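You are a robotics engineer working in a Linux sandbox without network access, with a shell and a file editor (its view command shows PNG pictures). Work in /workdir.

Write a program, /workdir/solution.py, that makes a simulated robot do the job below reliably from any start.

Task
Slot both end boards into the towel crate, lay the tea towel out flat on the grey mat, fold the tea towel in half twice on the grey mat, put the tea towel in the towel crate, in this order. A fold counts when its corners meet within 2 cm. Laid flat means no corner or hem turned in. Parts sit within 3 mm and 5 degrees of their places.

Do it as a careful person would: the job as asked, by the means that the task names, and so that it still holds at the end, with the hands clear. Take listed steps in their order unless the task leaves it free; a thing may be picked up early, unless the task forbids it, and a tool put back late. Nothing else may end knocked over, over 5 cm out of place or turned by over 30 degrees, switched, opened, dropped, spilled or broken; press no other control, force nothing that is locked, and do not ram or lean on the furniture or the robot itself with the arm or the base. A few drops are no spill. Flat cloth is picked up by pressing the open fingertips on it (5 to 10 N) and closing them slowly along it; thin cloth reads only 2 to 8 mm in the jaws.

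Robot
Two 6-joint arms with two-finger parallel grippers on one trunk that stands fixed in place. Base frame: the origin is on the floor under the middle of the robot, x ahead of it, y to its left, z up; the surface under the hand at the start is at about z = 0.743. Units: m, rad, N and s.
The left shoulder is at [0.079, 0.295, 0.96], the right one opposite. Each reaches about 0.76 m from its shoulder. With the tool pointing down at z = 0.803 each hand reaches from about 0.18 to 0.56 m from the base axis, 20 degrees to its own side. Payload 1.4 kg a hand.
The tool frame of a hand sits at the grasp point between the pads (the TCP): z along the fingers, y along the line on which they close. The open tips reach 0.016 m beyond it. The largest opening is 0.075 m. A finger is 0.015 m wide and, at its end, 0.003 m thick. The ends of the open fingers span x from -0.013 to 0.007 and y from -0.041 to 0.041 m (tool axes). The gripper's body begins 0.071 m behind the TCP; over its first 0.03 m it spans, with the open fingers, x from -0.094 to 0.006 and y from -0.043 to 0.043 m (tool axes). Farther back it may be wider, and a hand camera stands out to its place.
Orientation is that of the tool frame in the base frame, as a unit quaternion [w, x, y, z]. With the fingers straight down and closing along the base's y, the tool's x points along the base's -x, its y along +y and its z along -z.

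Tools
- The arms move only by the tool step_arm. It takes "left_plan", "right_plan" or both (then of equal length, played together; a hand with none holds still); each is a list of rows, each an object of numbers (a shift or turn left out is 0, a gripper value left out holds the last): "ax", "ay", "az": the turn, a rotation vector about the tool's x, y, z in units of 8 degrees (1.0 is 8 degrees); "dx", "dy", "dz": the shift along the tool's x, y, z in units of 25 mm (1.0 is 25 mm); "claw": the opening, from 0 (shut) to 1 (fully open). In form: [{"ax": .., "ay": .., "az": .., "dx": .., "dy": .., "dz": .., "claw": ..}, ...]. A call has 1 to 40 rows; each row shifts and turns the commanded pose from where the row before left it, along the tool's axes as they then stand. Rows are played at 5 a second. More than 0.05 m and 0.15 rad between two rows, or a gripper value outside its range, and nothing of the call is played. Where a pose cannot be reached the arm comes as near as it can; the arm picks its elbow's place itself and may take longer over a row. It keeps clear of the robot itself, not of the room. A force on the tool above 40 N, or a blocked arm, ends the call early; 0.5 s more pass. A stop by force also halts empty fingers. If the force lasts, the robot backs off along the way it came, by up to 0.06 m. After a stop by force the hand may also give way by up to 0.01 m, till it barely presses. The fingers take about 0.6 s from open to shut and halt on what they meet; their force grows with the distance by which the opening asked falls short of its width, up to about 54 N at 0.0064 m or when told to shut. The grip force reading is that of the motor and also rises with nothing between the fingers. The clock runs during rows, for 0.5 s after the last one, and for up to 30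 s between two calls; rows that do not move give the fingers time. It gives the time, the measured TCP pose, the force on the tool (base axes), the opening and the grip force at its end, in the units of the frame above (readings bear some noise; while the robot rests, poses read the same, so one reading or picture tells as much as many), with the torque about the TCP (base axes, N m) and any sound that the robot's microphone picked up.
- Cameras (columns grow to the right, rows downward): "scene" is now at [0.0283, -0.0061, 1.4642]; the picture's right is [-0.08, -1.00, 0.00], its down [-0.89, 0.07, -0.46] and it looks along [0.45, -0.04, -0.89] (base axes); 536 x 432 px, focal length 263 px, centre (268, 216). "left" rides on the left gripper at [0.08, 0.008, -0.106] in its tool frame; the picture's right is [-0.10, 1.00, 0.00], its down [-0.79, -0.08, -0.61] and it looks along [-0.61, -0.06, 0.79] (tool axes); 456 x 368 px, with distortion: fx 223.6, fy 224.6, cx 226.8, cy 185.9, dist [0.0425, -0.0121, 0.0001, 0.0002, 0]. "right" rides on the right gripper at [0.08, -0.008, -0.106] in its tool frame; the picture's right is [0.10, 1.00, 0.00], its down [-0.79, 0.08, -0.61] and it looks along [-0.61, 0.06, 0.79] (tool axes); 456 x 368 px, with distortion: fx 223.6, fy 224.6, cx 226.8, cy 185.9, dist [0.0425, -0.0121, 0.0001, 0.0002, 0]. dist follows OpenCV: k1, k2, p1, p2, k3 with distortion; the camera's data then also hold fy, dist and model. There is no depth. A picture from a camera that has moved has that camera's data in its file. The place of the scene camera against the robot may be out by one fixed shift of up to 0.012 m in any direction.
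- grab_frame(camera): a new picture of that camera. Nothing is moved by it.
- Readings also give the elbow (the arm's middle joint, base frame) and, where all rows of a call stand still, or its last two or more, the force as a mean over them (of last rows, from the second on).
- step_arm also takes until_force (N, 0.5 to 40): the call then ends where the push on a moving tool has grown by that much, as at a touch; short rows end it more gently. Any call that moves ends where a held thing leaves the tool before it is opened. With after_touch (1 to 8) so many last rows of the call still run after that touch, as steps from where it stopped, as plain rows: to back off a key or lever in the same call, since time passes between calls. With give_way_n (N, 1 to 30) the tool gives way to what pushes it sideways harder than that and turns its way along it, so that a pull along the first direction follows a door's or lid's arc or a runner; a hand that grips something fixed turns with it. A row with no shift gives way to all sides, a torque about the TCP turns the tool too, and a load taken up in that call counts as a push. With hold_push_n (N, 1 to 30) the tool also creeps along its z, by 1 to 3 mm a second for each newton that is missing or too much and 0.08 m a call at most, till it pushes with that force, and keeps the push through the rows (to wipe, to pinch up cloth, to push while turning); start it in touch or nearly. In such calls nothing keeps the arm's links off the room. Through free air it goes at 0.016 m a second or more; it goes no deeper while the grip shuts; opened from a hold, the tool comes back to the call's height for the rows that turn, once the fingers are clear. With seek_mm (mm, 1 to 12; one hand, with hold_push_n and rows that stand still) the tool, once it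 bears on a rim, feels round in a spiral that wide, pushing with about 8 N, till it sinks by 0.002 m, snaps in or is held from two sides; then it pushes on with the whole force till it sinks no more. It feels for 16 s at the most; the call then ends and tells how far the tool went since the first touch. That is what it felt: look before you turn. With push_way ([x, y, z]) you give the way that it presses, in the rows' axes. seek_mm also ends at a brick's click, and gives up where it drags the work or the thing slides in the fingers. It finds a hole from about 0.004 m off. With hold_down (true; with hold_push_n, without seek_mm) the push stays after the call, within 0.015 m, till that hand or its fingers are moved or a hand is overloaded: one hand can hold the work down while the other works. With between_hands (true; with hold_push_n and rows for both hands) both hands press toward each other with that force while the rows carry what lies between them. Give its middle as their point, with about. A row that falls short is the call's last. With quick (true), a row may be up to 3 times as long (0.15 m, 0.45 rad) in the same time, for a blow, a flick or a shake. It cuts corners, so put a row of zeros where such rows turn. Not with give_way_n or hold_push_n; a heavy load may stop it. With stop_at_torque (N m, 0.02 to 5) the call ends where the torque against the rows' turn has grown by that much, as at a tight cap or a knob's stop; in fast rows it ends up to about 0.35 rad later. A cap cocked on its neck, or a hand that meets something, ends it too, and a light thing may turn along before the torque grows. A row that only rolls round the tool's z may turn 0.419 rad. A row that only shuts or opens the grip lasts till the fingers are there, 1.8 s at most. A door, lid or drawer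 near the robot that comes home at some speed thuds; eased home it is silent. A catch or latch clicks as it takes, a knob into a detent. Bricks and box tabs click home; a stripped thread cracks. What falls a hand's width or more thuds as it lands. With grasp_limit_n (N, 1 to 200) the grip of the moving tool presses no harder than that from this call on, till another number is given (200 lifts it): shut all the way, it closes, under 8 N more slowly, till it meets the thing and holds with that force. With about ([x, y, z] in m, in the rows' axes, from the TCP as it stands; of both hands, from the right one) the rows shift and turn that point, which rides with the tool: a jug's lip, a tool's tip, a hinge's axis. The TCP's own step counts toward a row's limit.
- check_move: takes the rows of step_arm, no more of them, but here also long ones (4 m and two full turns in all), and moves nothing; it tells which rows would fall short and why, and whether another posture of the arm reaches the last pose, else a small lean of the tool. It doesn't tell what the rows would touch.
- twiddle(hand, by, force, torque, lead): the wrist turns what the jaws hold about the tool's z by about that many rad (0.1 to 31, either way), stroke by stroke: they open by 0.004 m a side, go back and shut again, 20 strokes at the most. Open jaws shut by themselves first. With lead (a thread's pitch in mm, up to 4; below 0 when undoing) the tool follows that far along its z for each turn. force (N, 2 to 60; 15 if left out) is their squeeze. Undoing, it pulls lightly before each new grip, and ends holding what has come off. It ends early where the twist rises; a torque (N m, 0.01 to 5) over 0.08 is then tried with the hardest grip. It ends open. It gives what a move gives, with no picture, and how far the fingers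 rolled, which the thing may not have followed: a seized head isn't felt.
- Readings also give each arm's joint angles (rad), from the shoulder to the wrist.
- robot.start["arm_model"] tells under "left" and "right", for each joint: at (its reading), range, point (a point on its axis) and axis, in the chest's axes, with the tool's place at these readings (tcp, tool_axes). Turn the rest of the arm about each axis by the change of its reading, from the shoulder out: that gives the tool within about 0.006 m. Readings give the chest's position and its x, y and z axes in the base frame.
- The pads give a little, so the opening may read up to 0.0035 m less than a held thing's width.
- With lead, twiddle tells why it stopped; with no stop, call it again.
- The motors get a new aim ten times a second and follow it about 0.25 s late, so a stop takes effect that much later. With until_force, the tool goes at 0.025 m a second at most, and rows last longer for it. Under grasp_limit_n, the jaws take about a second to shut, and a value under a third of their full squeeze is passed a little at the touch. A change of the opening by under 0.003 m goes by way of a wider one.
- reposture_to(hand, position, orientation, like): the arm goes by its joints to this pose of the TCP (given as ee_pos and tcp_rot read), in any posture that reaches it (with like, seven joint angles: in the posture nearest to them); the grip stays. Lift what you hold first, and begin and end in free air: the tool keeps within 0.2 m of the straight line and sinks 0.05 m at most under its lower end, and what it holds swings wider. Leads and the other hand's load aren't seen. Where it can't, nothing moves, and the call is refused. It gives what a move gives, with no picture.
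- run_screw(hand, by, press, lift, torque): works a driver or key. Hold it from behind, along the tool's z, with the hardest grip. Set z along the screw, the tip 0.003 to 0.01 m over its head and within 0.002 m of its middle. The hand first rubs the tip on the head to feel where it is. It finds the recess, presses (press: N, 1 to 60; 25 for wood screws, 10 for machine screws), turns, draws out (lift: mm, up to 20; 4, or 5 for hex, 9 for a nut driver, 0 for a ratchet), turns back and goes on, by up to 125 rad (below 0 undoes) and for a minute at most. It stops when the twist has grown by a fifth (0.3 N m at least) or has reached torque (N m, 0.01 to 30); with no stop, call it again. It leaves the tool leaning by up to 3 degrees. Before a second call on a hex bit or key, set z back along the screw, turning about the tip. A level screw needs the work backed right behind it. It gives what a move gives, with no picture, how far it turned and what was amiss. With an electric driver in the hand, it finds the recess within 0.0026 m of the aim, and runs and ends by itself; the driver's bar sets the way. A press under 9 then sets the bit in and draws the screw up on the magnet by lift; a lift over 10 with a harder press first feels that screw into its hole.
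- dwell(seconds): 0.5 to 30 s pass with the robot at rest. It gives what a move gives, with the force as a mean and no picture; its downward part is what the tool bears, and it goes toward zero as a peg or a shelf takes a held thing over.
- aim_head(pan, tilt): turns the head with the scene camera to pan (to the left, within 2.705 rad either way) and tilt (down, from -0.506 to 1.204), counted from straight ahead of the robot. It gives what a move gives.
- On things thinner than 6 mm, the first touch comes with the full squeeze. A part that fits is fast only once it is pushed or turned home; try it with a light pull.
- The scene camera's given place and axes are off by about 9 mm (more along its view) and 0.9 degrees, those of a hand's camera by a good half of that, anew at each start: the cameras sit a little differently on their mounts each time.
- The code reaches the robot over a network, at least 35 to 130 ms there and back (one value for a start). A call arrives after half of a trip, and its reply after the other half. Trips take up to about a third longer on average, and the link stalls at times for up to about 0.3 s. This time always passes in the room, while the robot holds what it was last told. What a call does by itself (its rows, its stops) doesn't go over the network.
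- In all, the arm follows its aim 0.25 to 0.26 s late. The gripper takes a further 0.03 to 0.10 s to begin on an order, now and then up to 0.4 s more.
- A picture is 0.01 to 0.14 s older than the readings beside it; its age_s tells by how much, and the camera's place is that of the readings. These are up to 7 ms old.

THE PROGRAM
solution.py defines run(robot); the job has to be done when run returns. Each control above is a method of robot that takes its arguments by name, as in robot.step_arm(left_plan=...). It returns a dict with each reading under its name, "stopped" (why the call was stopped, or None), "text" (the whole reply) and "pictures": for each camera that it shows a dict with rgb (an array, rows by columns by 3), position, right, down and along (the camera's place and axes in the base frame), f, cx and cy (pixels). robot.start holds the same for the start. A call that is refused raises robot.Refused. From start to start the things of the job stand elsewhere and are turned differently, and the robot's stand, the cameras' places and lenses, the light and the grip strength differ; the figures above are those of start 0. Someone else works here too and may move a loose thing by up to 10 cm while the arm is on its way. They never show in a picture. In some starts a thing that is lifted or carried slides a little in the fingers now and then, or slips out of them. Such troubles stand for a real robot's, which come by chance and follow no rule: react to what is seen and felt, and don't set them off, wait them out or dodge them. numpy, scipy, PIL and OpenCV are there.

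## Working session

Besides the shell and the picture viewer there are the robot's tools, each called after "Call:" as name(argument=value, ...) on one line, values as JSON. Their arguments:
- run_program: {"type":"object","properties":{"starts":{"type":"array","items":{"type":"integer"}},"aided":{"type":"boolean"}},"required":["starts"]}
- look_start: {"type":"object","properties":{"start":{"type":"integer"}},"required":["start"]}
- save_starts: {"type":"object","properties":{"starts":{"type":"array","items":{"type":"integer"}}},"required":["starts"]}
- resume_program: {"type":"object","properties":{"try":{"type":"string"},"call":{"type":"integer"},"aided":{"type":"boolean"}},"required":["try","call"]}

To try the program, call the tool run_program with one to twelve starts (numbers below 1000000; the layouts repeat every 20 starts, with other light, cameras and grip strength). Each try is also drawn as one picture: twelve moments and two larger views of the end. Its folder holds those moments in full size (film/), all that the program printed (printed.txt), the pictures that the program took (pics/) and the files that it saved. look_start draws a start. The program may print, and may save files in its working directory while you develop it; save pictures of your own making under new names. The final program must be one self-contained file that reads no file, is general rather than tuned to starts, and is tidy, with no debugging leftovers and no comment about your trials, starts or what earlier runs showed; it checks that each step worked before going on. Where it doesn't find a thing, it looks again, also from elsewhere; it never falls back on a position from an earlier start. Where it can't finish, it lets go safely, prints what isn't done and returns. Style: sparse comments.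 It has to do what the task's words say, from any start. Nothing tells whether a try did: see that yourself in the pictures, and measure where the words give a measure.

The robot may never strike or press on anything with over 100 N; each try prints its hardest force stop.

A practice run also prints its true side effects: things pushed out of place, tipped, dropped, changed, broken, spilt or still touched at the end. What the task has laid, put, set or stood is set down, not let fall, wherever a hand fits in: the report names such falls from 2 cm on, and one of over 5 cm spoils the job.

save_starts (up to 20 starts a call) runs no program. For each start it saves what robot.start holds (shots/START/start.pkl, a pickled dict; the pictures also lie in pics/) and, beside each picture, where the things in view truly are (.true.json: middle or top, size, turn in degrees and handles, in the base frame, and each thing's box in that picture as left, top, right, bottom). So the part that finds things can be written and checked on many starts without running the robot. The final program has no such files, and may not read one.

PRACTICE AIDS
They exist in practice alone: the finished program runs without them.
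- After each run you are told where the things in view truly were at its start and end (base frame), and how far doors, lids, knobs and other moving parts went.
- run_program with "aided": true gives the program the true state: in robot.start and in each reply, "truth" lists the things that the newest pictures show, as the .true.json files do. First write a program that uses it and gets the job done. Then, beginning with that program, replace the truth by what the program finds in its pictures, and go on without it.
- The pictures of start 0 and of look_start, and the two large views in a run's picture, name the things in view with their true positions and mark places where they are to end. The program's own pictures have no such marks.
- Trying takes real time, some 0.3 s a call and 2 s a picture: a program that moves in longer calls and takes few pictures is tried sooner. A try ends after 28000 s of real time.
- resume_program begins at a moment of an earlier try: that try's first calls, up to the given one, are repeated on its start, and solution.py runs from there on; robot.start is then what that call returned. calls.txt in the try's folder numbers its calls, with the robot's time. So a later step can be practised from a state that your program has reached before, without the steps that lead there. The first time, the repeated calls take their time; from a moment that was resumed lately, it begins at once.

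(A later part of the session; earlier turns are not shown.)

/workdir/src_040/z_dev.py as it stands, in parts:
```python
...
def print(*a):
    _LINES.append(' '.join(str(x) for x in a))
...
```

```bash
cd /workdir; cat src/e_boards.py; cat tmp/t4.py; cat tmp/x9.py; cat mkres; cat tmp/t53.py
```

```text
# ---------------------------------------------------------------- the end boards

ON_ITS_FACE = turn((np.pi / 2, 0, 0))
HALF_TURN = pose((0, 0, 0), turn(np.pi * UP))
LEAD = BOARD / 2 * (1, 0, -1)
TRAIL = BOARD / 2 * (-1, 0, -1)
SEAT = CRATE[2] - PLANK
PROPPED = [(0, 0, 0), (0.026, 0, 0.22), (0.026, 0, -0.22), (0.01, 0.7, 0), (0.01, -0.7, 0), (SEAT, 0, 0)]


def whiteness(rgb):
    return np.maximum(rgb[..., 0] - 2.0 * np.ptp(rgb, axis=-1), 0)


def bright_bars(chart, allowed, width, count):
    """The middles and headings of the clearest white bars of a board's length and that width."""
    side = int(norm(chart.seen.shape))
    white = np.float32(np.minimum(whiteness(chart.rgb), 190) * chart.seen)
    long, wide = int(BOARD[0] / chart.step), int(width / chart.step)
    best, headings = np.zeros(white.shape, np.float32), np.zeros(white.shape)
    for degrees in np.arange(0, 180, 1.5 if wide < 10 else 5):
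        warp = cv2.getRotationMatrix2D(np.float32(white.shape[::-1]) / 2, float(degrees), 1)
        warp[:, 2] += (side - np.array(white.shape[::-1])) / 2
        lines = cv2.blur(cv2.warpAffine(white, warp, (side, side)), (long, 1))
        beside = (np.roll(lines, wide // 2 + 3, 0) + np.roll(lines, -(wide // 2 + 3), 0)) / 2
        score = cv2.erode(lines, np.ones(((wide - 2) * 3 // 4 | 1, 1))) - 0.8 * beside
        score = cv2.warpAffine(score, warp, white.shape[::-1], flags=cv2.WARP_INVERSE_MAP | cv2.INTER_LINEAR) * allowed
        headings[score > best] = np.radians(90 - degrees)
        best = np.maximum(best, score)
    for _ in range(count):
        cell = np.unravel_index(best.argmax(), best.shape)
        if best[cell] < 35:
            return
        middle, way = chart.points[cell], level(headings[cell])
        yield middle, headings[cell]
        offsets = chart.points - middle
        best[(np.abs(offsets @ way) < BOARD[0]) & (np.abs(offsets @ np.cross(UP, way)) < 0.012 + width)] = 0


def upright(frame):
    return abs(frame[2, 2]) > 0.65


def tilted(frame):
    return np.abs(frame[2, :3]).max() < 0.99


def edge_grip(along, lean):
    """A hand on a board's top edge, in the board's frame; its camera is over the leading end."""
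    return pose((along, 0, BOARD[2] / 2 - 0.009), downward(np.pi, lean, 0.0))


SLOTTING_GRIP = edge_grip(0.04, np.radians(28))
CARRYING_GRIPS = [edge_grip(along, lean) for along in (0.03, 0.0, -0.03) for lean in (0.15, 0.0, -0.2, 0.35, -0.4)]
FACE_GRIP = pose((-0.045, TIP - BOARD[1] / 2 - 0.002, 0), ON_ITS_FACE.T @ downward(np.pi))


def in_slot(offsets, depths, roll):
    """A board in a slot's frame; offsets: along, and across at either end; depths: of its two lower corners."""
    along, lead, trail = offsets
    rotation = turn(UP * (lead - trail) / BOARD[0]) @ turn((0, (depths[0] - depths[1]) / BOARD[0], 0)) @ turn((roll, 0, 0))
    return pose((LEAD[0] + along, lead, -depths[0]) - rotation @ LEAD, rotation)


class Joiner:
    """Brings the boards from their rest by way of the mat into the slots of the crate."""

    STANDING = np.array([0.012, 0.008, 0.0002, 0.01, 0.001, 0.04])
    LYING = np.array([0.012, 0.006, 0.012, 0.08, 0.05, 0.05])
    IN_HAND = np.array([0.006, 0.001, 0.0002, 0.003, 0.003, 0.01])
    ROLL = 0.25

    def __init__(self, world):
        self.world, self.body = world, world.body
        self.part = self.hand = self.grip = self.offsets = None

    def paleness(self, view, frame):
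        """The share of a board at that place which has a board's colour in the picture."""
        heights = np.full(5, 0.5) if self.world.within("crate", frame[:3, 3], CRATE[:2] / 2) and upright(frame) else np.linspace(-0.1, 0.42, 5)
        spots = np.array(list(itertools.product(np.linspace(-0.46, 0.46, 16), (0,), heights))) * BOARD
        pixels = view.project(apply(frame, spots))
        rgb = sample(view.smooth, pixels)[sample(view.hidden, pixels, cv2.BORDER_CONSTANT, 1) == 0]
        pale = (np.ptp(rgb, axis=1) < 0.22 * rgb.max(1)) & (rgb.min(1) > 95) & (rgb[:, 0] < 1.12 * rgb[:, 1])
        return pale.sum() / max(len(pale), 20)

    def guesses(self, view):
        """Where boards may be: in the slots, on the mat, or standing, lying or propped on the crate where white bars show."""
        world = self.world
        yield from (self.spot(), *(shifted(slot, UP * (BOARD[2] / 2 - SEAT)) for slot in self.slots()))
        for rotation, height, width, count in ((np.eye(3), BOARD[2], BOARD[1], 12), (ON_ITS_FACE, BOARD[1], BOARD[2], 5)):
            chart = Chart(view, MAT_Z + height, world.frames["table"][:3, 3], TABLE[::-1], 0.002)
            allowed = world.within("table", view.on_level(chart.pixels, TABLE_Z), TABLE / 2 - 0.025)
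            for middle, angle in bright_bars(chart, allowed, width, count):
                ground = TABLE_Z + PLANK if world.within("crate", middle, CRATE[:2] / 2) else MAT_Z
                for rise, roll, pitch in PROPPED[:None if world.within("crate", middle, CRATE[:2] / 2 + 0.1) else 1]:
                    centre = view.on_level(view.project(middle), ground + rise + height) - UP * height / 2
                    yield pose(centre, turn(angle * UP) @ turn((roll, pitch, 0)) @ rotation)

    def find(self):
        """Looks over the table; returns the boards that show."""
        world = self.world
        self.body.park()
        view = world.overview()
        for part in BOARDS:
            world.frames.pop(part, None)
        world.find_crate(view)
        guesses, found = [guess for guess in self.guesses(view) if self.paleness(view, guess) > 0.1], []
        for part in BOARDS:
            fits = []
            for guess in guesses:
                world.frames[part] = guess
                fit = world.refine(view, {part: self.freedom(guess)}, (3, 2, 1.5))
                frame = fit.frames[part]
                if all(norm(apply(inverse(world.frames[other]), frame[:3, 3]) / (5, 1, 2)) > 0.03 for other in found):
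                    fits.append((fit.share(part) * self.paleness(view, frame) ** 2 - 0.2 * tilted(guess), frame))
            fits.sort(key=lambda option: -option[0])
            note('  fits', [(round(float(a), 2), mm(f[:3, 3])) for a, f in fits if a > .15])
            if not fits or fits[0][0] < 0.3:
                world.frames.pop(part, None)
                break
            world.frames[part] = fits[0][1]
            world.cover(view, apply(fits[0][1], np.array(list(itertools.product((-0.5, 0.5), repeat=3))) * BOARD * (1, 1, 0.8)))
            found.append(part)
        return found

    def freedom(self, frame):
        return self.STANDING if upright(frame) and not tilted(frame) else self.LYING

    def slots(self):
        """The frames of both slots at the crate's rim, the farther first, with y pointing out of the crate."""
        slots = [self.world.frames["crate"] @ pose((side * SLOT_X, 0, CRATE[2]), turn(-side * np.pi / 2 * UP)) for side in (-1, 1)]
        return sorted(slots, key=lambda slot: -slot[0, 3])

    def seated(self, part, slot):
        ends = apply(inverse(slot) @ self.world.frames[part], [(side * BOARD[0] / 2, 0, 0) for side in (-1, 1)])
        off = np.abs(ends + (0, 0, SEAT - BOARD[2] / 2)) - (BOARD[0] / 2, 0, 0)
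        return upright(self.world.frames[part]) and (np.abs(off) < (0.025, 0.008, 0.008)).all()

    def sight(self, hand, loose, reaches, starts=({},)):
        """Refits loose parts in a hand's camera, and sets them where they lie as seen from that hand."""
        world, fits = self.world, []
        view = world.peek(hand)
        for start in starts:
            world.frames.update(start)
            fits.append(world.refine(view, loose, reaches))
        fit = max(fits, key=lambda fit: fit.share() * min(fit.count(), 80))
        note('  sight', {part: (fit.count(part), round(float(fit.share(part)), 2)) for part in loose}, truth_of('end board'), truth_of('towel crate')[:1])
        for part in loose:
            if fit.count(part) < 15 or fit.share(part) < 0.25:
                raise Failed(f"the {part} is not where it was expected")
        back = self.body.tool(hand) @ world.mount[hand] @ inverse(view.pose)
        world.frames.update({part: back @ fit.frames[part] for part in loose})

    def grip_for(self, hand, place, grips):
        """The roomiest of these grips on a board at that place, whichever way round the board is taken."""
        body, options = self.body, []
        for flip, spin, grip in itertools.product((0, np.pi), (np.eye(4), HALF_TURN), grips):
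            frame = place @ pose((0, 0, 0), turn((flip, 0, 0))) @ spin
            tools = [shifted(frame @ grip, UP * rise) for rise in (0, 0.06)]
            if tools[0][2, 2] < -0.5:
                room = min(min(body.room(hand, tool) - 0.03, 10 * body.off_trunk(hand, tool, 0.016), 0.1) for tool in tools)
                options.append((room * (2 + SIDE[hand] * frame[1, 0]), frame, grip))
        room, frame, grip = max(options, key=lambda option: option[0], default=(-1, None, None))
        return (frame, grip) if room > 0 else None

    def take(self, hand, part, frame, grip):
        self.world.frames[part] = frame
        self.body.travel({hand: shifted(frame @ grip, UP * 0.06)}, width=0.05)
        starts = [{part: shifted(frame, along * frame[:3, 0] + across * np.cross(UP, frame[:3, 0]))}
                  for along in (0, 0.025, -0.025) for across in (0, 0.009, -0.009, 0.018, -0.018)]
        self.sight(hand, {part: self.freedom(frame)}, (12, 6, 3, 2), starts)
        self.clasp(hand, part, grip, UP, 0.03 if upright(frame) else OPENING)

    def clasp(self, hand, part, grip, back, width):
        body, frame = self.body, self.world.frames[part]
        goal = shifted(frame @ grip, -body.astray(hand))
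        width += np.clip(2 * body.off_trunk(hand, goal, width) - 0.004, -0.015, 0)
        body.jaws({hand: width})
        body.move(hand, shifted(goal, back * 0.035), speed=0.05)
        body.move(hand, goal, speed=0.05)
        body.step({hand: [(goal, share * width) for share in (0.75, 0.5, 0.3, 0, 0)]})
        note('took', hand, body.width(hand), mm((body.tool(hand) - frame @ grip)[:3, 3]))
        if body.width(hand) < 0.003:
            raise Failed(f"the {hand} hand has missed the {part}")
        self.part, self.hand = part, hand
        self.grip = shifted(grip, ((inverse(frame) @ body.tool(hand)) - grip)[:3, 3] * (1 - np.abs(grip[:3, 1])))

    def held(self):
        if self.body.width(self.hand) < 0.003:
            raise Failed(f"the {self.part} has slipped out of the hand")
        self.world.frames[self.part] = self.body.tool(self.hand) @ inverse(self.grip)
        return self.world.frames[self.part]

    def bring(self, *frames, speed=0.15):
        foot = apply(inverse(self.grip), (LEAD + TRAIL) / 2)
        self.body.move(self.hand, *(self.body.in_reach(self.hand, frame @ self.grip, foot) for frame in frames), speed=speed)
        return self.held()

    def carry(self, goal):
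        arm = self.body.arms[self.hand]
        start, end = (pose(at(frame[:3, 3], max(frame[2, 3], 0.862)), frame[:3, :3]) for frame in (self.held(), goal))
        self.bring(start, speed=0.08)
        between = [arm.forward(joints) @ inverse(self.grip) for joints in np.linspace(arm.joints(start @ self.grip), arm.joints(end @ self.grip), 7)]
        return self.bring(*(pose(at(frame[:3, 3], end[2, 3]), frame[:3, :3]) for frame in between[1:-1]), end, goal)

    def release(self, hand, back=UP):
        body = self.body
        here = body.tool(hand)
        body.step({hand: [(here, None)] + [(here, body.width(hand) + more) for more in (0, 0.0025, 0.0055, 0.0055, 0.013, 0.023)]})
        if hand == self.hand:
            self.hand = None
        body.move(hand, body.in_reach(hand, shifted(here, back * 0.05)), speed=0.08)

    def hand_over(self):
        """Tilts a board that is held across its face, so that the other hand can take it by its edge."""
        giver, taker = self.hand, OTHER[self.hand]
        offered = pose((0.42, 0.0, 0.88), downward(0.0, np.pi / 4, -SIDE[giver] * np.pi / 2))
        frame, grip = self.grip_for(taker, self.carry(offered @ inverse(self.grip)), [edge_grip(0.04, 0.0)]) or (None, None)
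        if frame is None:
            raise Failed(f"the {self.part} cannot be handed over")
        self.world.frames[self.part] = frame
        self.body.travel({taker: shifted(frame @ grip, 0.08 * frame[:3, 2])})
        self.clasp(taker, self.part, grip, frame[:3, 2], 0.04)
        self.release(giver, -offered[:3, 2])
        self.body.park([giver])

    def spot(self):
        """Where a board on the mat is within reach of either hand."""
        return pose(at(self.world.frames["mat"][:3, 3] + (-0.08, 0.08, 0), MAT_Z + BOARD[2] / 2), turn(2.2 * UP))

    def set_down(self):
        body, hand = self.body, self.hand
        lying = pose((0, 0, (BOARD[1] - BOARD[2]) / 2), ON_ITS_FACE) if body.width(hand) > 0.03 else np.eye(4)
        goal = max((self.spot() @ spin @ lying for spin in (np.eye(4), HALF_TURN)), key=lambda frame: body.room(hand, frame @ self.grip))
        self.carry(shifted(goal, UP * 0.015))
        self.bring(shifted(goal, -UP * body.sink(hand, 2)), speed=0.03)
        note('stood', mm((self.held() - goal)[:3, 3]), body.force(hand), truth_of('end board'))
        self.release(hand)

    def ease(self, slot, wanted, depths, roll, steps=1, until=None):
        """Presses the board toward these depths and works it sideways to the wanted offsets, or till a corner has dropped in."""
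        for _ in range(steps):
            ends = apply(inverse(slot) @ self.held(), [LEAD, TRAIL])
            error = np.nan_to_num(np.array(wanted, float) / 1000 - (ends[0, 0] - LEAD[0], *ends[:, 1]))
            if steps > 1 and (np.abs(error).max() < 0.0008 or until is not None and ends[until, 2] < -0.0065):
                break
            self.offsets += error.clip(-0.0025, 0.0025) if steps > 1 else error
            self.bring(slot @ in_slot(self.offsets, np.array(depths) / 1000, roll), speed=0.03)
        ends = apply(inverse(slot) @ self.held(), [LEAD, TRAIL])
        note('  ease', wanted, depths, _, mm(self.offsets), mm([ends[0, 0] - LEAD[0], *ends[:, 1]]), mm(-ends[:, 2]), [t for t in truth_of('end board') if norm(np.array(t[0]) / 1000 - slot[:3, 3]) < .1], truth_of('towel crate')[:1])
        return ends

    def feel_in(self, slot, sweep):
        """Leans the board onto one lower edge and wipes first its leading corner, then the trailing one, into the slots."""
        self.ease(slot, (-3.5, sweep + 1, sweep + 3), (-14, -38), self.ROLL)
        self.ease(slot, (-3.5, sweep + 1, sweep + 3), (-7, -35), self.ROLL)
        self.ease(slot, (-3.5, sweep + 1, sweep + 3), (17, -13), self.ROLL)
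        self.ease(slot, (-3.5, -sweep, sweep + 3), (17, -13), self.ROLL, 6, until=0)
        self.ease(slot, (sweep, None, sweep + 3), (17, -13), self.ROLL, 4)
        self.ease(slot, (None, None, None), (17, 17), self.ROLL)
        self.ease(slot, (None, None, -sweep), (17, 17), self.ROLL, 8, until=1)
        self.offsets[0] -= 0.003
        if self.ease(slot, (None, 0, 0), (30, 30), 0.0)[:, 2].max() > -0.012:
            return False
        home = 1000 * (SEAT + self.body.sink(self.hand, 10))
        self.offsets /= 2
        ends = self.ease(slot, (None, None, None), (home, home), 0.0)
        return ends[:, 2].max() < 0.01 - SEAT and np.abs(ends[:, 1]).max() < 0.009

    def insert(self, number):
        body, hand = self.body, self.hand
        hover = in_slot((0, -0.022, -0.022), (-0.02, -0.02), self.ROLL)
        self.carry(self.slots()[number] @ hover)
        for sweep in (1.5, 2.5, 4):
            self.held()
            self.sight(hand, {self.part: self.IN_HAND, "crate": 0.008 * World.SLIDING}, (12, 6, 3, 2))
            self.grip = inverse(self.world.frames[self.part]) @ body.tool(hand)
            note('  grip', mm(10 * (self.grip - SLOTTING_GRIP)[:3, 3]), np.degrees(turn_vector(self.grip[:3, :3] @ SLOTTING_GRIP[:3, :3].T)), mm(body.astray(hand)))
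            slot = self.slots()[number]
            ends = apply(inverse(slot) @ body.aim(hand) @ inverse(self.grip), [LEAD, TRAIL])
            self.offsets = np.array([ends[0, 0] - LEAD[0], *ends[:, 1]])
            if self.feel_in(slot, sweep):
                return self.release(hand)
            self.bring(slot @ in_slot(self.offsets, (-0.015, -0.015), 0), slot @ hover, speed=0.05)
        raise Failed(f"the {self.part} does not find its slots")

    def advance(self):
        """Does the next thing that is due; True once both boards sit in the crate."""
        parts, slots = self.find(), self.slots()
        free = [number for number, slot in enumerate(slots) if not any(self.seated(part, slot) for part in parts)]
        loose = [part for part in parts if not any(self.seated(part, slot) for slot in slots)]
        note('boards', [mm(self.world.frames[part][:3, 3]) for part in parts], free, truth_of('end board'))
        if not free:
            return True
        if not loose:
            raise Failed("no loose board is to be seen")
        part = min(loose, key=lambda part: self.world.frames[part][1, 3] - self.world.frames[part][0, 3])
        place = self.world.frames[part]
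        hold = self.grip_for("right", place, [SLOTTING_GRIP])
        if hold:
            self.take("right", part, *hold)
            self.insert(free[0])
            return False
        for hand in HANDS:
            grips = [grip for grip in CARRYING_GRIPS if self.grip_for(hand, self.spot(), [grip])]
            hold = self.grip_for(hand, place, grips if upright(place) else [FACE_GRIP])
            if hold:
                self.take(hand, part, *hold)
                if not upright(place):
                    self.hand_over()
                self.set_down()
                return False
        raise Failed(f"the {part} is out of reach")

    def put_down(self):
        if self.hand and self.body.width(self.hand) > 0.003:
            self.body.park([OTHER[self.hand]])
            self.set_down()
        self.hand = None
from fake import *
load_all(globals()); note=lambda *a:print('   ',*a) if a[0] in('goal','stroke','relay') else None
for run in sys.argv[1:]:
  L,b,w,goto,R=fake_world(globals(),run); t=time.time(); m=w.frames['mat'][:3,3]; print('=====',run,m)
  J=Joiner(w)
  for p,s in zip(BOARDS,J.slots()): w.frames[p]=shifted(s,UP*(BOARD[2]/2-SEAT))
  H=Hands(w); S=Spreader(H); F=Folder(H); H.aim=lambda *a:None; H.tauten=lambda *a:H.span() if a else .38
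  fo=lambda c,*a:fake_outline(globals(),w,m[:2]+c,*a)
  H.close_up=lambda *a:fo((0,.5),(.1,.1))
  def tr(name,f):
    print(name); b.park()
    try: return f()
    except Failed as e: print('   FAILED',e)
  o=H.outline(); Q=[fo((0,.22),(.1,.3),.5),fo((-.02,.02),(.22,.3))]; H.outline=lambda:Q.pop(0)
  tr('open',lambda:S.open_up(o))
  for V['kind'],V['rskim'] in ((0,.035),(1,0)):
    sh=Sheet(fo((.02,.01),(.3,.44))); tr('relay',lambda:S.relay(sh))
    sh=Sheet(fo((-.015,.005),(.3,.44),SKEW)); tr('away',lambda:S.relay(sh))
  tr('1',lambda:F.fold(sh)); c=np.array((-.045,-.005)); a=.33
  s2=Sheet(fo(c,(.15,.44),a)); far=sorted(sorted(s2.corners,key=lambda k:-k.point@level(a))[:2],key=lambda k:-k.point[1])
  def fix(h,k,z,e=0): H.inspect({h:k.point},.19+e); print('    cam',mm((b.tool(h)@w.mount[h])[:3,3]-k.point),mm(H.tip(h))); H.stroke(h,k,-.01*k.inward,z)
  for h,k in zip(HANDS,far): tr('fix',lambda:fix(h,k,.746))
  tr('2',lambda:F.fold_again(s2)); tr('fix',lambda:fix('left',far[0],.749))
  s3=Sheet(fo(c+level(a+np.pi/2)[:2]*.11,(.15,.22),a))
  for V['over'] in (0,1): tr('stow',lambda:F.stow(s3))
  tr('fix',lambda:fix('right',Corner(w.frames['crate'][:3,3]+(.07,-.075,0),level(2.35),1),.754,.04))
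  print(R.rows/5,time.time()-t)

def run(robot):
    import os
    b,w=resumed(robot); H=Hands(w); F=Folder(H); rng=np.random.default_rng(list(os.urandom(4))); pick=lambda *a:float(rng.choice(a))
    def sheet(t):
        b.park(); sh=Sheet(H.outline()); c=towel_truth(w)[0]; u=unit(sh.corners[1].point-sh.corners[0].point); v=np.cross(UP,u); m=c.mean(0)-sh.centre
        print('!',SPY.n,t,'%.2f'%sh.share,mm(sh.lengths.T.ravel()),mm((c-c.mean(0))@np.array([u*np.sign(u@m),v*np.sign(v@m),UP]).T),'spread',mm(max(norm(p-q) for p in c for q in c))); return sh
    sh=sheet('start')
    F.fold(sh); sh=sheet('FOLD1')
    F.fold_again(sh); sh=sheet('FOLD2')
    c=towel_truth(w)[0]
    F.stow(sh); w.peek('right'); sheet('STOWED')
#!/usr/bin/env python3
# usage: mkres tmp/xN.py run:call ...   (embeds the calibrations of those moments)
import sys,pickle,subprocess,numpy as np
def L(x):
    if isinstance(x,dict): return {k:L(v) for k,v in x.items()}
    if isinstance(x,(tuple,list)): return [L(v) for v in x]
    return x.tolist() if isinstance(x,np.ndarray) else x
out=[]
for a in sys.argv[2:]:
    r,n=a.split(':'); n=int(n); C=pickle.load(open(f'runs/{r}/cals.pkl','rb')); log=pickle.load(open(f'runs/{r}/log.pkl','rb'))
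    st=[o for _,_,o in log[:n+1] if 'left_ee_pos' in o][-1]
    out.append((st['time'],L(C[n]),{k:L(v) for k,v in st.items() if k not in('pictures','truth','text','arm_model')}))
open('tmp/_res.py','w').write('\n_RES='+repr(out)+'''
def resumed(robot):
    st=robot.dwell(seconds=.5)
    for k,v in st.items(): robot.start.setdefault(k,v)
    _,c,_=min(_RES,key=lambda r:abs(r[0]-st['time']))
    b=Body(robot); b.state=st; w=World(b); restore(w,c); return b,w
''')
subprocess.run(['./mkall','tmp/_res.py',sys.argv[1]])
# replays find at every 'boards' note and compares with the truth
from replay import *
import re
load_all(globals()); N=[]; note=lambda *a:N.append(a)
def true_frame(w):
    m=w.frames['mat']; h=heading(m[:3,0]); return m@pose([0,0,0],turn(UP*(wrap(h,np.pi/2)-h)))@pose([-.445,.07,-.74])
n=0;T=0
for run in sys.argv[1:]:
    L,b,w,goto=rebuild(globals(),run); J=Joiner(w); last=None
    for l in open(f'runs/{run}/out.txt'):
        if '] boards' in l:
            tr=eval('[('+l.split('] [(')[-1])
            if tr==last: continue
            last=tr; i=int(l.split()[0][1:]); goto(i,False); N.clear(); t=time.time(); parts=J.find(); T+=time.time()-t; n+=1
            P=[apply(inverse(true_frame(w)),w.frames[p][:3,3])*1000 for p in parts]
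            err=[min([norm(p-t[0]) for p in P],default=999) for t in tr]
            st=sum(any(J.seated(p,s) for p in parts) for s in J.slots()); ts=sum(t[0][2]==781 and t[2]==0 for t in tr)
            if max(err)>15 or st!=ts: print(run[4:],i,tr,np.int32(P).tolist(),'seated',st,ts,[x[1][:3] for x in N])
print(n,T/n)
```

```bash
cd /workdir; cat src/d_world.py
```

```text
# ---------------------------------------------------------------- the things of the job

TABLE_Z, MAT_Z = 0.74, 0.743
MAT = 0.49
TABLE = np.array([1.2, 0.7])
CRATE = np.array([0.358, 0.252, 0.06])
PLANK = 0.008
SLOT_X = 0.165
BOARD = np.array([0.234, 0.008, 0.066])
BOARDS = ("first board", "second board")
REST = np.array([0.14, 0.08, 0.02])
TOWEL = np.array([0.438, 0.308])
BALL = np.array([unit(way) for way in itertools.product((-1, 0, 1), repeat=3)])


def furniture():
    boxes = [Box("table", "table", (0, 0, -0.001), (*TABLE, 0.002)),
             Box("mat", "mat", (0, 0, 0.0015), (MAT, MAT, 0.003)),
             Box("crate", "wood", (0, 0, PLANK / 2), (*CRATE[:2], PLANK)),
             Box("rest", "wood", (0, 0, REST[2] / 2), REST),
             *(Box(part, "board", (0, 0, 0), BOARD) for part in BOARDS)]
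    for side in (-1, 1):
        boxes.append(Box("crate", "wood", (0, side * (CRATE[1] - PLANK) / 2, CRATE[2] / 2), (CRATE[0], PLANK, CRATE[2])))
        for x in (-SLOT_X - 0.0088, -SLOT_X + 0.0088, SLOT_X - 0.0088, SLOT_X + 0.0088):
            centre = (x, side * (CRATE[1] / 2 - 1.5 * PLANK), (CRATE[2] + PLANK) / 2)
            boxes.append(Box("crate", "wood", centre, (0.0075, PLANK, CRATE[2] - PLANK), fine=True))
    return boxes


def finger_ends(width):
    return np.array([[0.007, side * (width / 2 + 0.0015), 0.0135] for side in (-1, 1)])


def hand_outline(width):
    """Points along the outer edges of the fingers, the gripper's body and the camera, in the tool frame."""
    tip, half = (0, 0.003, TIP), np.array([0, width / 2, 0])
    lines = [np.linspace(half + tip + np.array([x, 0, 0]), half + root, 12)
             for x, root in ((0.007, (0, 0.032, -0.056)), (-0.008, (-0.08, 0.012, -0.056)), (0, (-0.04, 0.03, -0.056)))]
    lines += [np.linspace((-0.094, 0, -0.071), (-0.094, 0.045, -0.071), 5), np.linspace((0.1, 0.022, -0.09), (0.115, 0.022, -0.115), 4)]
    points = np.vstack([*lines, np.linspace((0, 0, TIP), half + tip, 6)])
    return np.vstack([points, points * (1, -1, 1)])


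def gripper_mask(view, mount, width):
    """Where the hand's own fingers and body show in its camera."""
    mask = np.zeros(view.rgb.shape[:2], np.uint8)
    shapes = [[(x, y, z) for x, z in ((-0.004, -0.055), (-0.07, -0.055), (-0.02, -0.14)) for y in (-0.07, 0.07)]]
    for side in (-1, 1):
        outline = [(0.006, 0, TIP), (0.006, 0.004, TIP), (-0.013, 0, TIP), (-0.001, 0.019, -0.02), (-0.004, 0.032, -0.056),
                   (-0.004, 0, -0.056), (-0.08, 0, -0.056)]
        shapes.append([(x, side * (width / 2 + y), z) for x, y, z in outline])
    for shape in shapes:
        cv2.fillConvexPoly(mask, cv2.convexHull(np.int32(view.project(np.array(shape), mount).round())), 1)
    return cv2.dilate(mask, np.ones((3, 3)))


def find_fingertips(views, mount, width):
    """Pixels of both fingertips: the fingers are what stays dark in all pictures of a hand's camera."""
    brightest = np.max([view.smooth.max(2) for view in views], axis=0)
    tips = []
    for column, row in np.int32(views[0].project(finger_ends(width), mount)):
        window = brightest[row - 40:row + 60, column - 45:column + 45]
        finger, ground = np.percentile(window[-20:], 15), np.percentile(window[15:50], 25)
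        fine = cv2.resize(window, None, fx=4, fy=4, interpolation=cv2.INTER_LINEAR)
        labels, count = ndimage.label(fine < (finger + ground) / 2)
        if count == 0 or ground < finger + 25:
            return None
        rows, columns = np.nonzero(labels == np.bincount(labels[-80:].ravel(), minlength=2)[1:].argmax() + 1)
        end = rows < rows.min() + 12
        tips.append((np.array([columns[end].mean(), rows.min()]) + 0.5) / 4 - 0.5 + (column - 45, row - 40))
    return np.array(tips)


def largest(mask):
    labels, count = ndimage.label(mask)
    return labels == np.bincount(labels.ravel())[1:].argmax() + 1 if count else np.zeros(mask.shape, bool)


def disc(radius):
    return cv2.getStructuringElement(cv2.MORPH_ELLIPSE, (2 * int(radius) + 1,) * 2)


def morph(mask, operation, radius):
    return cv2.morphologyEx(mask.astype(np.uint8), operation, disc(radius)) > 0


def hull(mask):
    return cv2.fillConvexPoly(np.zeros(mask.shape, np.uint8), cv2.convexHull(cv2.findNonZero(mask.astype(np.uint8))), 1) > 0


def wooden(rgb):
    return (rgb[..., 1] > 1.25 * rgb[..., 2]) & (rgb[..., 0] > 50)


def reddish(rgb):
    return (rgb[..., 0] > 1.17 * rgb[..., 1] + 5) & (rgb[..., 1] < 1.17 * rgb[..., 2])


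class Chart:
    """A picture redrawn as seen from straight above; rows run along x and columns along y."""

    def __init__(self, view, z, centre, size, step):
        self.z, self.step = z, step
        self.origin = np.asarray(centre)[:2] - np.asarray(size) / 2
        cells = np.stack(np.indices(np.int32(np.broadcast_to(size, 2) / step)), -1)
        self.points = self.point(cells)
        self.pixels = view.project(self.points).clip(-9, 9999)
        self.rgb = sample(view.smooth, self.pixels)
        self.seen = sample(view.hidden, self.pixels, cv2.BORDER_CONSTANT, 1) == 0

    def point(self, cells):
        xy = self.origin + self.step * np.asarray(cells, float)
        return np.concatenate([xy, np.full_like(xy[..., :1], self.z)], -1)

    def cell(self, points):
        return (np.asarray(points)[..., :2] - self.origin) / self.step

    def frame(self, mask, area, spread=1.8):
        """The frame of the rectangle round a region of about that area, its x along the longer side."""
        if not 1 / spread < mask.sum() * self.step ** 2 / area < spread:
            return None
        corners = cv2.boxPoints(cv2.minAreaRect(np.float32(self.points[mask][:, :2])))
        side = max(np.diff(corners[:3], axis=0), key=norm)
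        return pose(at(corners.mean(0), TABLE_Z), turn(UP * wrap(heading(side), np.pi)))


class World:
    """Where the things are, and pictures whose cameras have been placed against them."""

    SLIDING = np.array([1, 1, 0, 0, 0, 4.0])

    def __init__(self, body):
        self.body = body
        self.boxes = furniture()
        self.frames = {}
        self.head = np.eye(4)
        self.mount = {}

    def refine(self, view, loose, reaches, sway=np.zeros((6, 6)), fixed=(), mount=np.eye(4)):
        """Fits loose parts (with the spread of each freedom) and the camera (with the root of its covariance)."""
        carrier = view.pose @ inverse(mount)

        def arrange(values):
            frames = dict(self.frames)
            for part, by in zip(loose, values[6:].reshape(-1, 6)):
                by = by * loose[part]
                frames[part] = frames[part] @ pose(by[:3], turn(by[3:]))
            return frames, nudged(carrier, sway @ values[:6]) @ mount

        boxes = [box for box in self.boxes if box.part in self.frames]
        values, doubt, matches = align(view, boxes, arrange, 6 + 6 * len(loose), (*loose, *fixed), reaches)
        return Fit(*arrange(values), sway @ values[:6], sway @ doubt[:6, :6] @ sway.T, matches)

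    def survey(self):
        """Finds the table, the mat and the crate, and sets the scene camera right against them."""
        self.body.park()
        for pan, tilt in ((0.0, 1.1), (-0.2, 1.0), (0.2, 1.0), (0.0, 1.2)):
            self.body.state = self.body.robot.aim_head(pan=pan, tilt=tilt)
            if self.find_furniture(self.body.look("scene")):
                return
        raise Failed("the mat and the crate are not to be seen")

    def find_furniture(self, view):
        rgb = Chart(view, TABLE_Z, (0.55, 0), (0.9, 1.6), 0.004).rgb + 4
        blueness = np.log(rgb[..., 2] / rgb[..., 0])
        blue = largest(morph((blueness > np.percentile(blueness, 90) - 0.14) & (rgb[..., 2] > 100), cv2.MORPH_OPEN, 1))
        if not blue.any():
            return False
        view.smooth *= np.float32(COLOURS["table"] / np.median(rgb[blue] - 4, axis=0))
        chart = Chart(view, TABLE_Z, (0.55, 0), (0.9, 1.6), 0.004)
        table = hull(blue)
        dark = largest(morph(table & (chart.rgb.max(2) < 135) & ~wooden(chart.rgb), cv2.MORPH_OPEN, 2))
        found = {"table": chart.frame(table, TABLE.prod()), "mat": chart.frame(dark, MAT ** 2)}
        if any(frame is None for frame in found.values()):
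            return False
        self.frames.update(found)
        if not self.find_wood(view):
            return False
        loose = dict.fromkeys(("table", "mat", "crate"), 0.03 * self.SLIDING)
        fit = self.refine(view, loose, (14, 7, 3, 2), np.diag([0.008] * 3 + [0.012] * 3))
        self.frames, self.head = fit.frames, inverse(view.told) @ fit.camera
        return min(fit.share("mat"), fit.share("crate")) > 0.4

    def find_wood(self, view):
        """Roughly places the crate and the board rest: the two wooden things on the table."""
        high, low = (Chart(view, TABLE_Z + z, (0.55, 0), (0.9, 1.6), 0.004) for z in (0.035, 0.012))
        on_table = self.within("table", low.points, TABLE / 2 + 0.008)
        crate = high.frame(largest(morph(wooden(high.rgb) & on_table, cv2.MORPH_OPEN, 4)), CRATE[:2].prod())
        if crate is None:
            return False
        self.frames["crate"] = crate
        rest = wooden(low.rgb) & self.within("table", low.points, TABLE / 2 - 0.015) & ~self.within("crate", low.points, CRATE[:2] / 2 + 0.07)
        rest = largest(morph(morph(rest, cv2.MORPH_OPEN, 1), cv2.MORPH_CLOSE, 6))
        rest = low.frame(rest, 0.7 * REST[:2].prod(), spread=2.5)
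        if rest is not None:
            self.frames["rest"] = rest
        return True

    def find_crate(self, view):
        if self.find_wood(view):
            fit = self.refine(view, {"crate": 0.03 * self.SLIDING}, (10, 5, 3, 2))
            self.frames = fit.frames
            if fit.share("crate") > 0.3:
                return
        raise Failed("the crate is not to be seen")

    @staticmethod
    def cover(view, points):
        if apply(inverse(view.pose), points)[:, 2].min() > 0.01:
            cv2.fillConvexPoly(view.hidden, cv2.convexHull(np.int32(view.project(points).clip(-3000, 3000))), 1)

    def cover_arms(self, view, hands):
        for hand in hands:
            for *centre, radius in self.body.arms[hand].balls(self.body.tool(hand), self.body.width(hand)):
                self.cover(view, centre + 1.1 * radius * BALL)

    def off_things(self, tool, width):
        """How far a hand stays from the walls of the crate and from the boards."""
        points = apply(tool, hand_outline(width))
        gaps = []
        for box in self.boxes:
            if box.part in self.frames and box.half[2] > 0.005 and not box.fine:
                beyond = np.abs(apply(inverse(self.frames[box.part]), points) - box.centre) - box.half
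                gaps.append((np.linalg.norm(np.maximum(beyond, 0), axis=1) + np.minimum(beyond.max(1), 0)).min())
        return min(gaps)

    def within(self, part, points, half):
        return (np.abs(apply(inverse(self.frames[part]), points)[..., :2]) < half).all(-1)

    def balance(self, view):
        """Takes the colour cast out of a picture by the mat and the table in it."""
        pixels = np.stack(np.meshgrid(*(np.arange(2, n, 6) for n in view.rgb.shape[1::-1])), -1).reshape(-1, 2)
        pixels = pixels[view.hidden[pixels[:, 1], pixels[:, 0]] == 0]
        points = view.on_level(pixels, TABLE_Z)
        expected = np.where(self.within("mat", points, MAT / 2)[:, None], COLOURS["mat"], COLOURS["table"])
        gains = np.log(expected / (view.smooth[pixels[:, 1], pixels[:, 0]] + 1))[self.within("table", points, TABLE / 2)]
        gain = np.zeros(3)
        for radius in (0.4, 0.2, 0.12):
            near = np.abs(gains - gain).max(1, initial=0) < radius
            if near.sum() > 30:
                gain = np.median(gains[near], axis=0)
        view.smooth *= np.float32(np.exp(gain))

    def overview(self):
        view = self.body.look("scene")
        view.pose = view.told @ self.head
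        self.cover_arms(view, HANDS)
        self.balance(view)
        return view

    def peek(self, hand):
        return self.place(hand, self.body.look(hand), self.body.told(hand), self.body.width(hand), [OTHER[hand]])

    def place(self, hand, view, told, width, others=()):
        """Finds where a hand's camera was from the furniture it shows, and lets the arm learn from that."""
        drift, mount = self.body.drift[hand], self.mount[hand]
        view.pose = drift.true(told) @ mount
        view.hidden = gripper_mask(view, mount, width)
        self.cover_arms(view, others)
        self.balance(view)
        uncovered = view.hidden
        view.hidden = uncovered | morph(reddish(view.smooth), cv2.MORPH_DILATE, 14)
        fit = self.refine(view, {"crate": 0.002 * self.SLIDING}, (22, 11, 5, 3, 2)[2 * drift.settled:],
                          np.linalg.cholesky(drift.covariance(told)), ("mat", "table"), mount)
        view.hidden = uncovered
        view.agreement = fit.share()
        if fit.count() > 50 and fit.share() > 0.45:
            drift.learn(told, fit.change, fit.doubt)
            view.pose = fit.camera
        return view

    def calibrate(self):
        """Shows each hand's camera the mat from several postures."""
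        body, shots = self.body, {hand: [] for hand in HANDS}
        stances = [(0.33, 0.30, 0.97, -0.2, 0.0), (0.50, 0.27, 0.92, -1.3, 0.2), (0.42, 0.17, 0.92, 0.8, 0.0),
                   (0.36, 0.19, 0.92, -1.6, 0.1), (0.50, 0.17, 0.92, -0.2, 0.3), (0.48, 0.44, 0.92, 0.0, 0.0), (0.36, 0.44, 0.92, 0.2, 0.0)]
        for number, (x, y, z, yaw, lean) in enumerate(stances):
            body.travel({hand: body.in_reach(hand, pose((x, SIDE[hand] * y, z), downward(SIDE[hand] * yaw, lean, -0.6 * SIDE[hand])))
                         for hand in HANDS}, width=OPENING)
            for hand in HANDS:
                shots[hand].append((body.look(hand), body.told(hand), body.width(hand)))
            if number >= 5 and all([self.find_mount(hand, shots[hand]) for hand in HANDS]):
                break
        for hand in HANDS:
            self.find_drift(hand, shots[hand])

    def find_drift(self, hand, shots):
        """Fits the pictures in turn, from other guesses for the wrist's error till they agree well."""
        body, trials = self.body, []
        for number, wrist in enumerate(itertools.product((0.0, 0.06, -0.06), repeat=2)):
            body.drift[hand] = Drift(body.arms[hand], wrist)
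            first = (number + 1) % len(shots)
            trials.append((np.mean([self.place(hand, *shot).agreement for shot in shots[first:] + shots[:first]]), body.drift[hand]))
            if trials[-1][0] > 0.72:
                break
        note('drift', hand, [round(float(t[0]), 2) for t in trials])
        body.drift[hand] = max(trials, key=lambda trial: trial[0])[1]
        body.drift[hand].settled = True

    def find_mount(self, hand, shots):
        view, told, width = shots[0]
        mount = self.mount[hand] = inverse(told) @ view.told
        tips = find_fingertips([shot[0] for shot in shots], mount, width)
        if tips is None:
            return False
        spread = np.repeat([0.005, 0.008], 3)
        fit = optimize.least_squares(
            lambda v: np.r_[(view.project(finger_ends(width), nudged(mount, v * spread)) - tips).ravel() / 0.3, v], np.zeros(6))
        if fit.cost < 20:
            self.mount[hand] = nudged(mount, fit.x * spread)
        return fit.cost < 20
```

```bash
cd /workdir; grep -h -B3 "STOWED" runs/*/out.txt | grep -E "FOLD2|FIX2|STOWED" | tail -24 | cut -c1-220; grep -l STOWED runs/*/out.txt | tail -12; python3 - <<'E'
import pickle,glob
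r=sorted(glob.glob('runs/039*/log.pkl'))[0]
L=pickle.load(open(r,'rb'))
for n,k,o in L[::-1]:
    t=[t for t in o.get('truth',[]) if t['name']=='tea towel']
    if t: print(r,t); break
E
```

```text
[323 610s] STOWED 0.28 [0.0, 0.0, 0.0, 0.2] [250, 270, 81, 132] [[436, -540, 749], [406, -478, 750], [477, -330, 743], [441, -313, 752]] 0.27
[305 587s] STOWED 0.24 [0.0, 0.6, 0.0, 0.0] [194, 148, 183, 120] [[410, -562, 749], [466, -495, 750], [475, -515, 749], [447, -533, 749]] 0.23
[309 618s] STOWED 0.25 [0.0, 0.0, 0.0, 0.0] [268, 224, 106, 107] [[450, -519, 750], [419, -532, 760], [458, -284, 744], [408, -339, 742]] 0.23
[306 608s] STOWED 0.27 [0.7, 0.0, 0.6, 0.5] [214, 215, 157, 164] [[528, -397, 749], [521, -389, 750], [535, -377, 749], [503, -382, 756]] 0.25
! 61 STOWED 0.30 [200, 245, 138, 177] [[-2, -1], [-7, 16], [-21, -13], [31, -3]] spread 55
! 63 STOWED 0.29 [200, 232, 182, 141] [[-38, 4], [26, -33], [14, 14], [-2, 15]] spread 74
! 61 STOWED 0.27 [210, 236, 137, 161] [[8, -4, 3], [-5, 7, -11], [17, -10, 3], [-20, 7, 4]] spread 40
! 79 STOWED 0.30 [278, 293, 110, 95] [[-33, 6, 9], [6, 2, 10], [75, -28, -18], [-48, 20, -2]] spread 133
! 76 STOWED 0.24 [178, 189, 167, 168] [[20, 0, 1], [6, -4, 4], [3, 7, 3], [-29, -2, -8]] spread 50
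[409 798s] STOWED 0.29 0.25 [0.2, 0.1, 0.7, 0.3] [246, 252, 145, 163] [[-13, 2, 8], [1, -13, 9], [3, 6, -8], [8, 6, -10]] gaps [21, 5, 28]
[258 555s] STOWED 0.27 0.25 [0.0, 0.0, 0.0, 0.8] [212, 219, 150, 155] [[13, -4, -5], [-14, 0, -5], [11, -2, 1], [-11, 6, 11]] gaps [27, 26, 31]
runs/018_start0/out.txt
runs/018_start1/out.txt
runs/018_start12/out.txt
runs/018_start4/out.txt
runs/026_start1/out.txt
runs/029_start1/out.txt
runs/037_start1/out.txt
runs/038_start1/out.txt
runs/039_start1/out.txt
runs/040_start12/out.txt
runs/040_start17/out.txt
runs/039_start1/log.pkl [{'name': 'tea towel', 'centre': [0.393, -0.478, 0.755], 'corners': [[0.469, -0.39, 0.756], [0.312, -0.403, 0.753], [0.315, -0.575, 0.748], [0.464, -0.577, 0.763]], 'top_z': 0.788, 'own_corners': [[0.468, -0.411, 0.766], [0.464, -0.425, 0.769], [0.475, -0.428, 0.768], [0.466, -0.46, 0.757]], 'lies_open': 0.21}]
```

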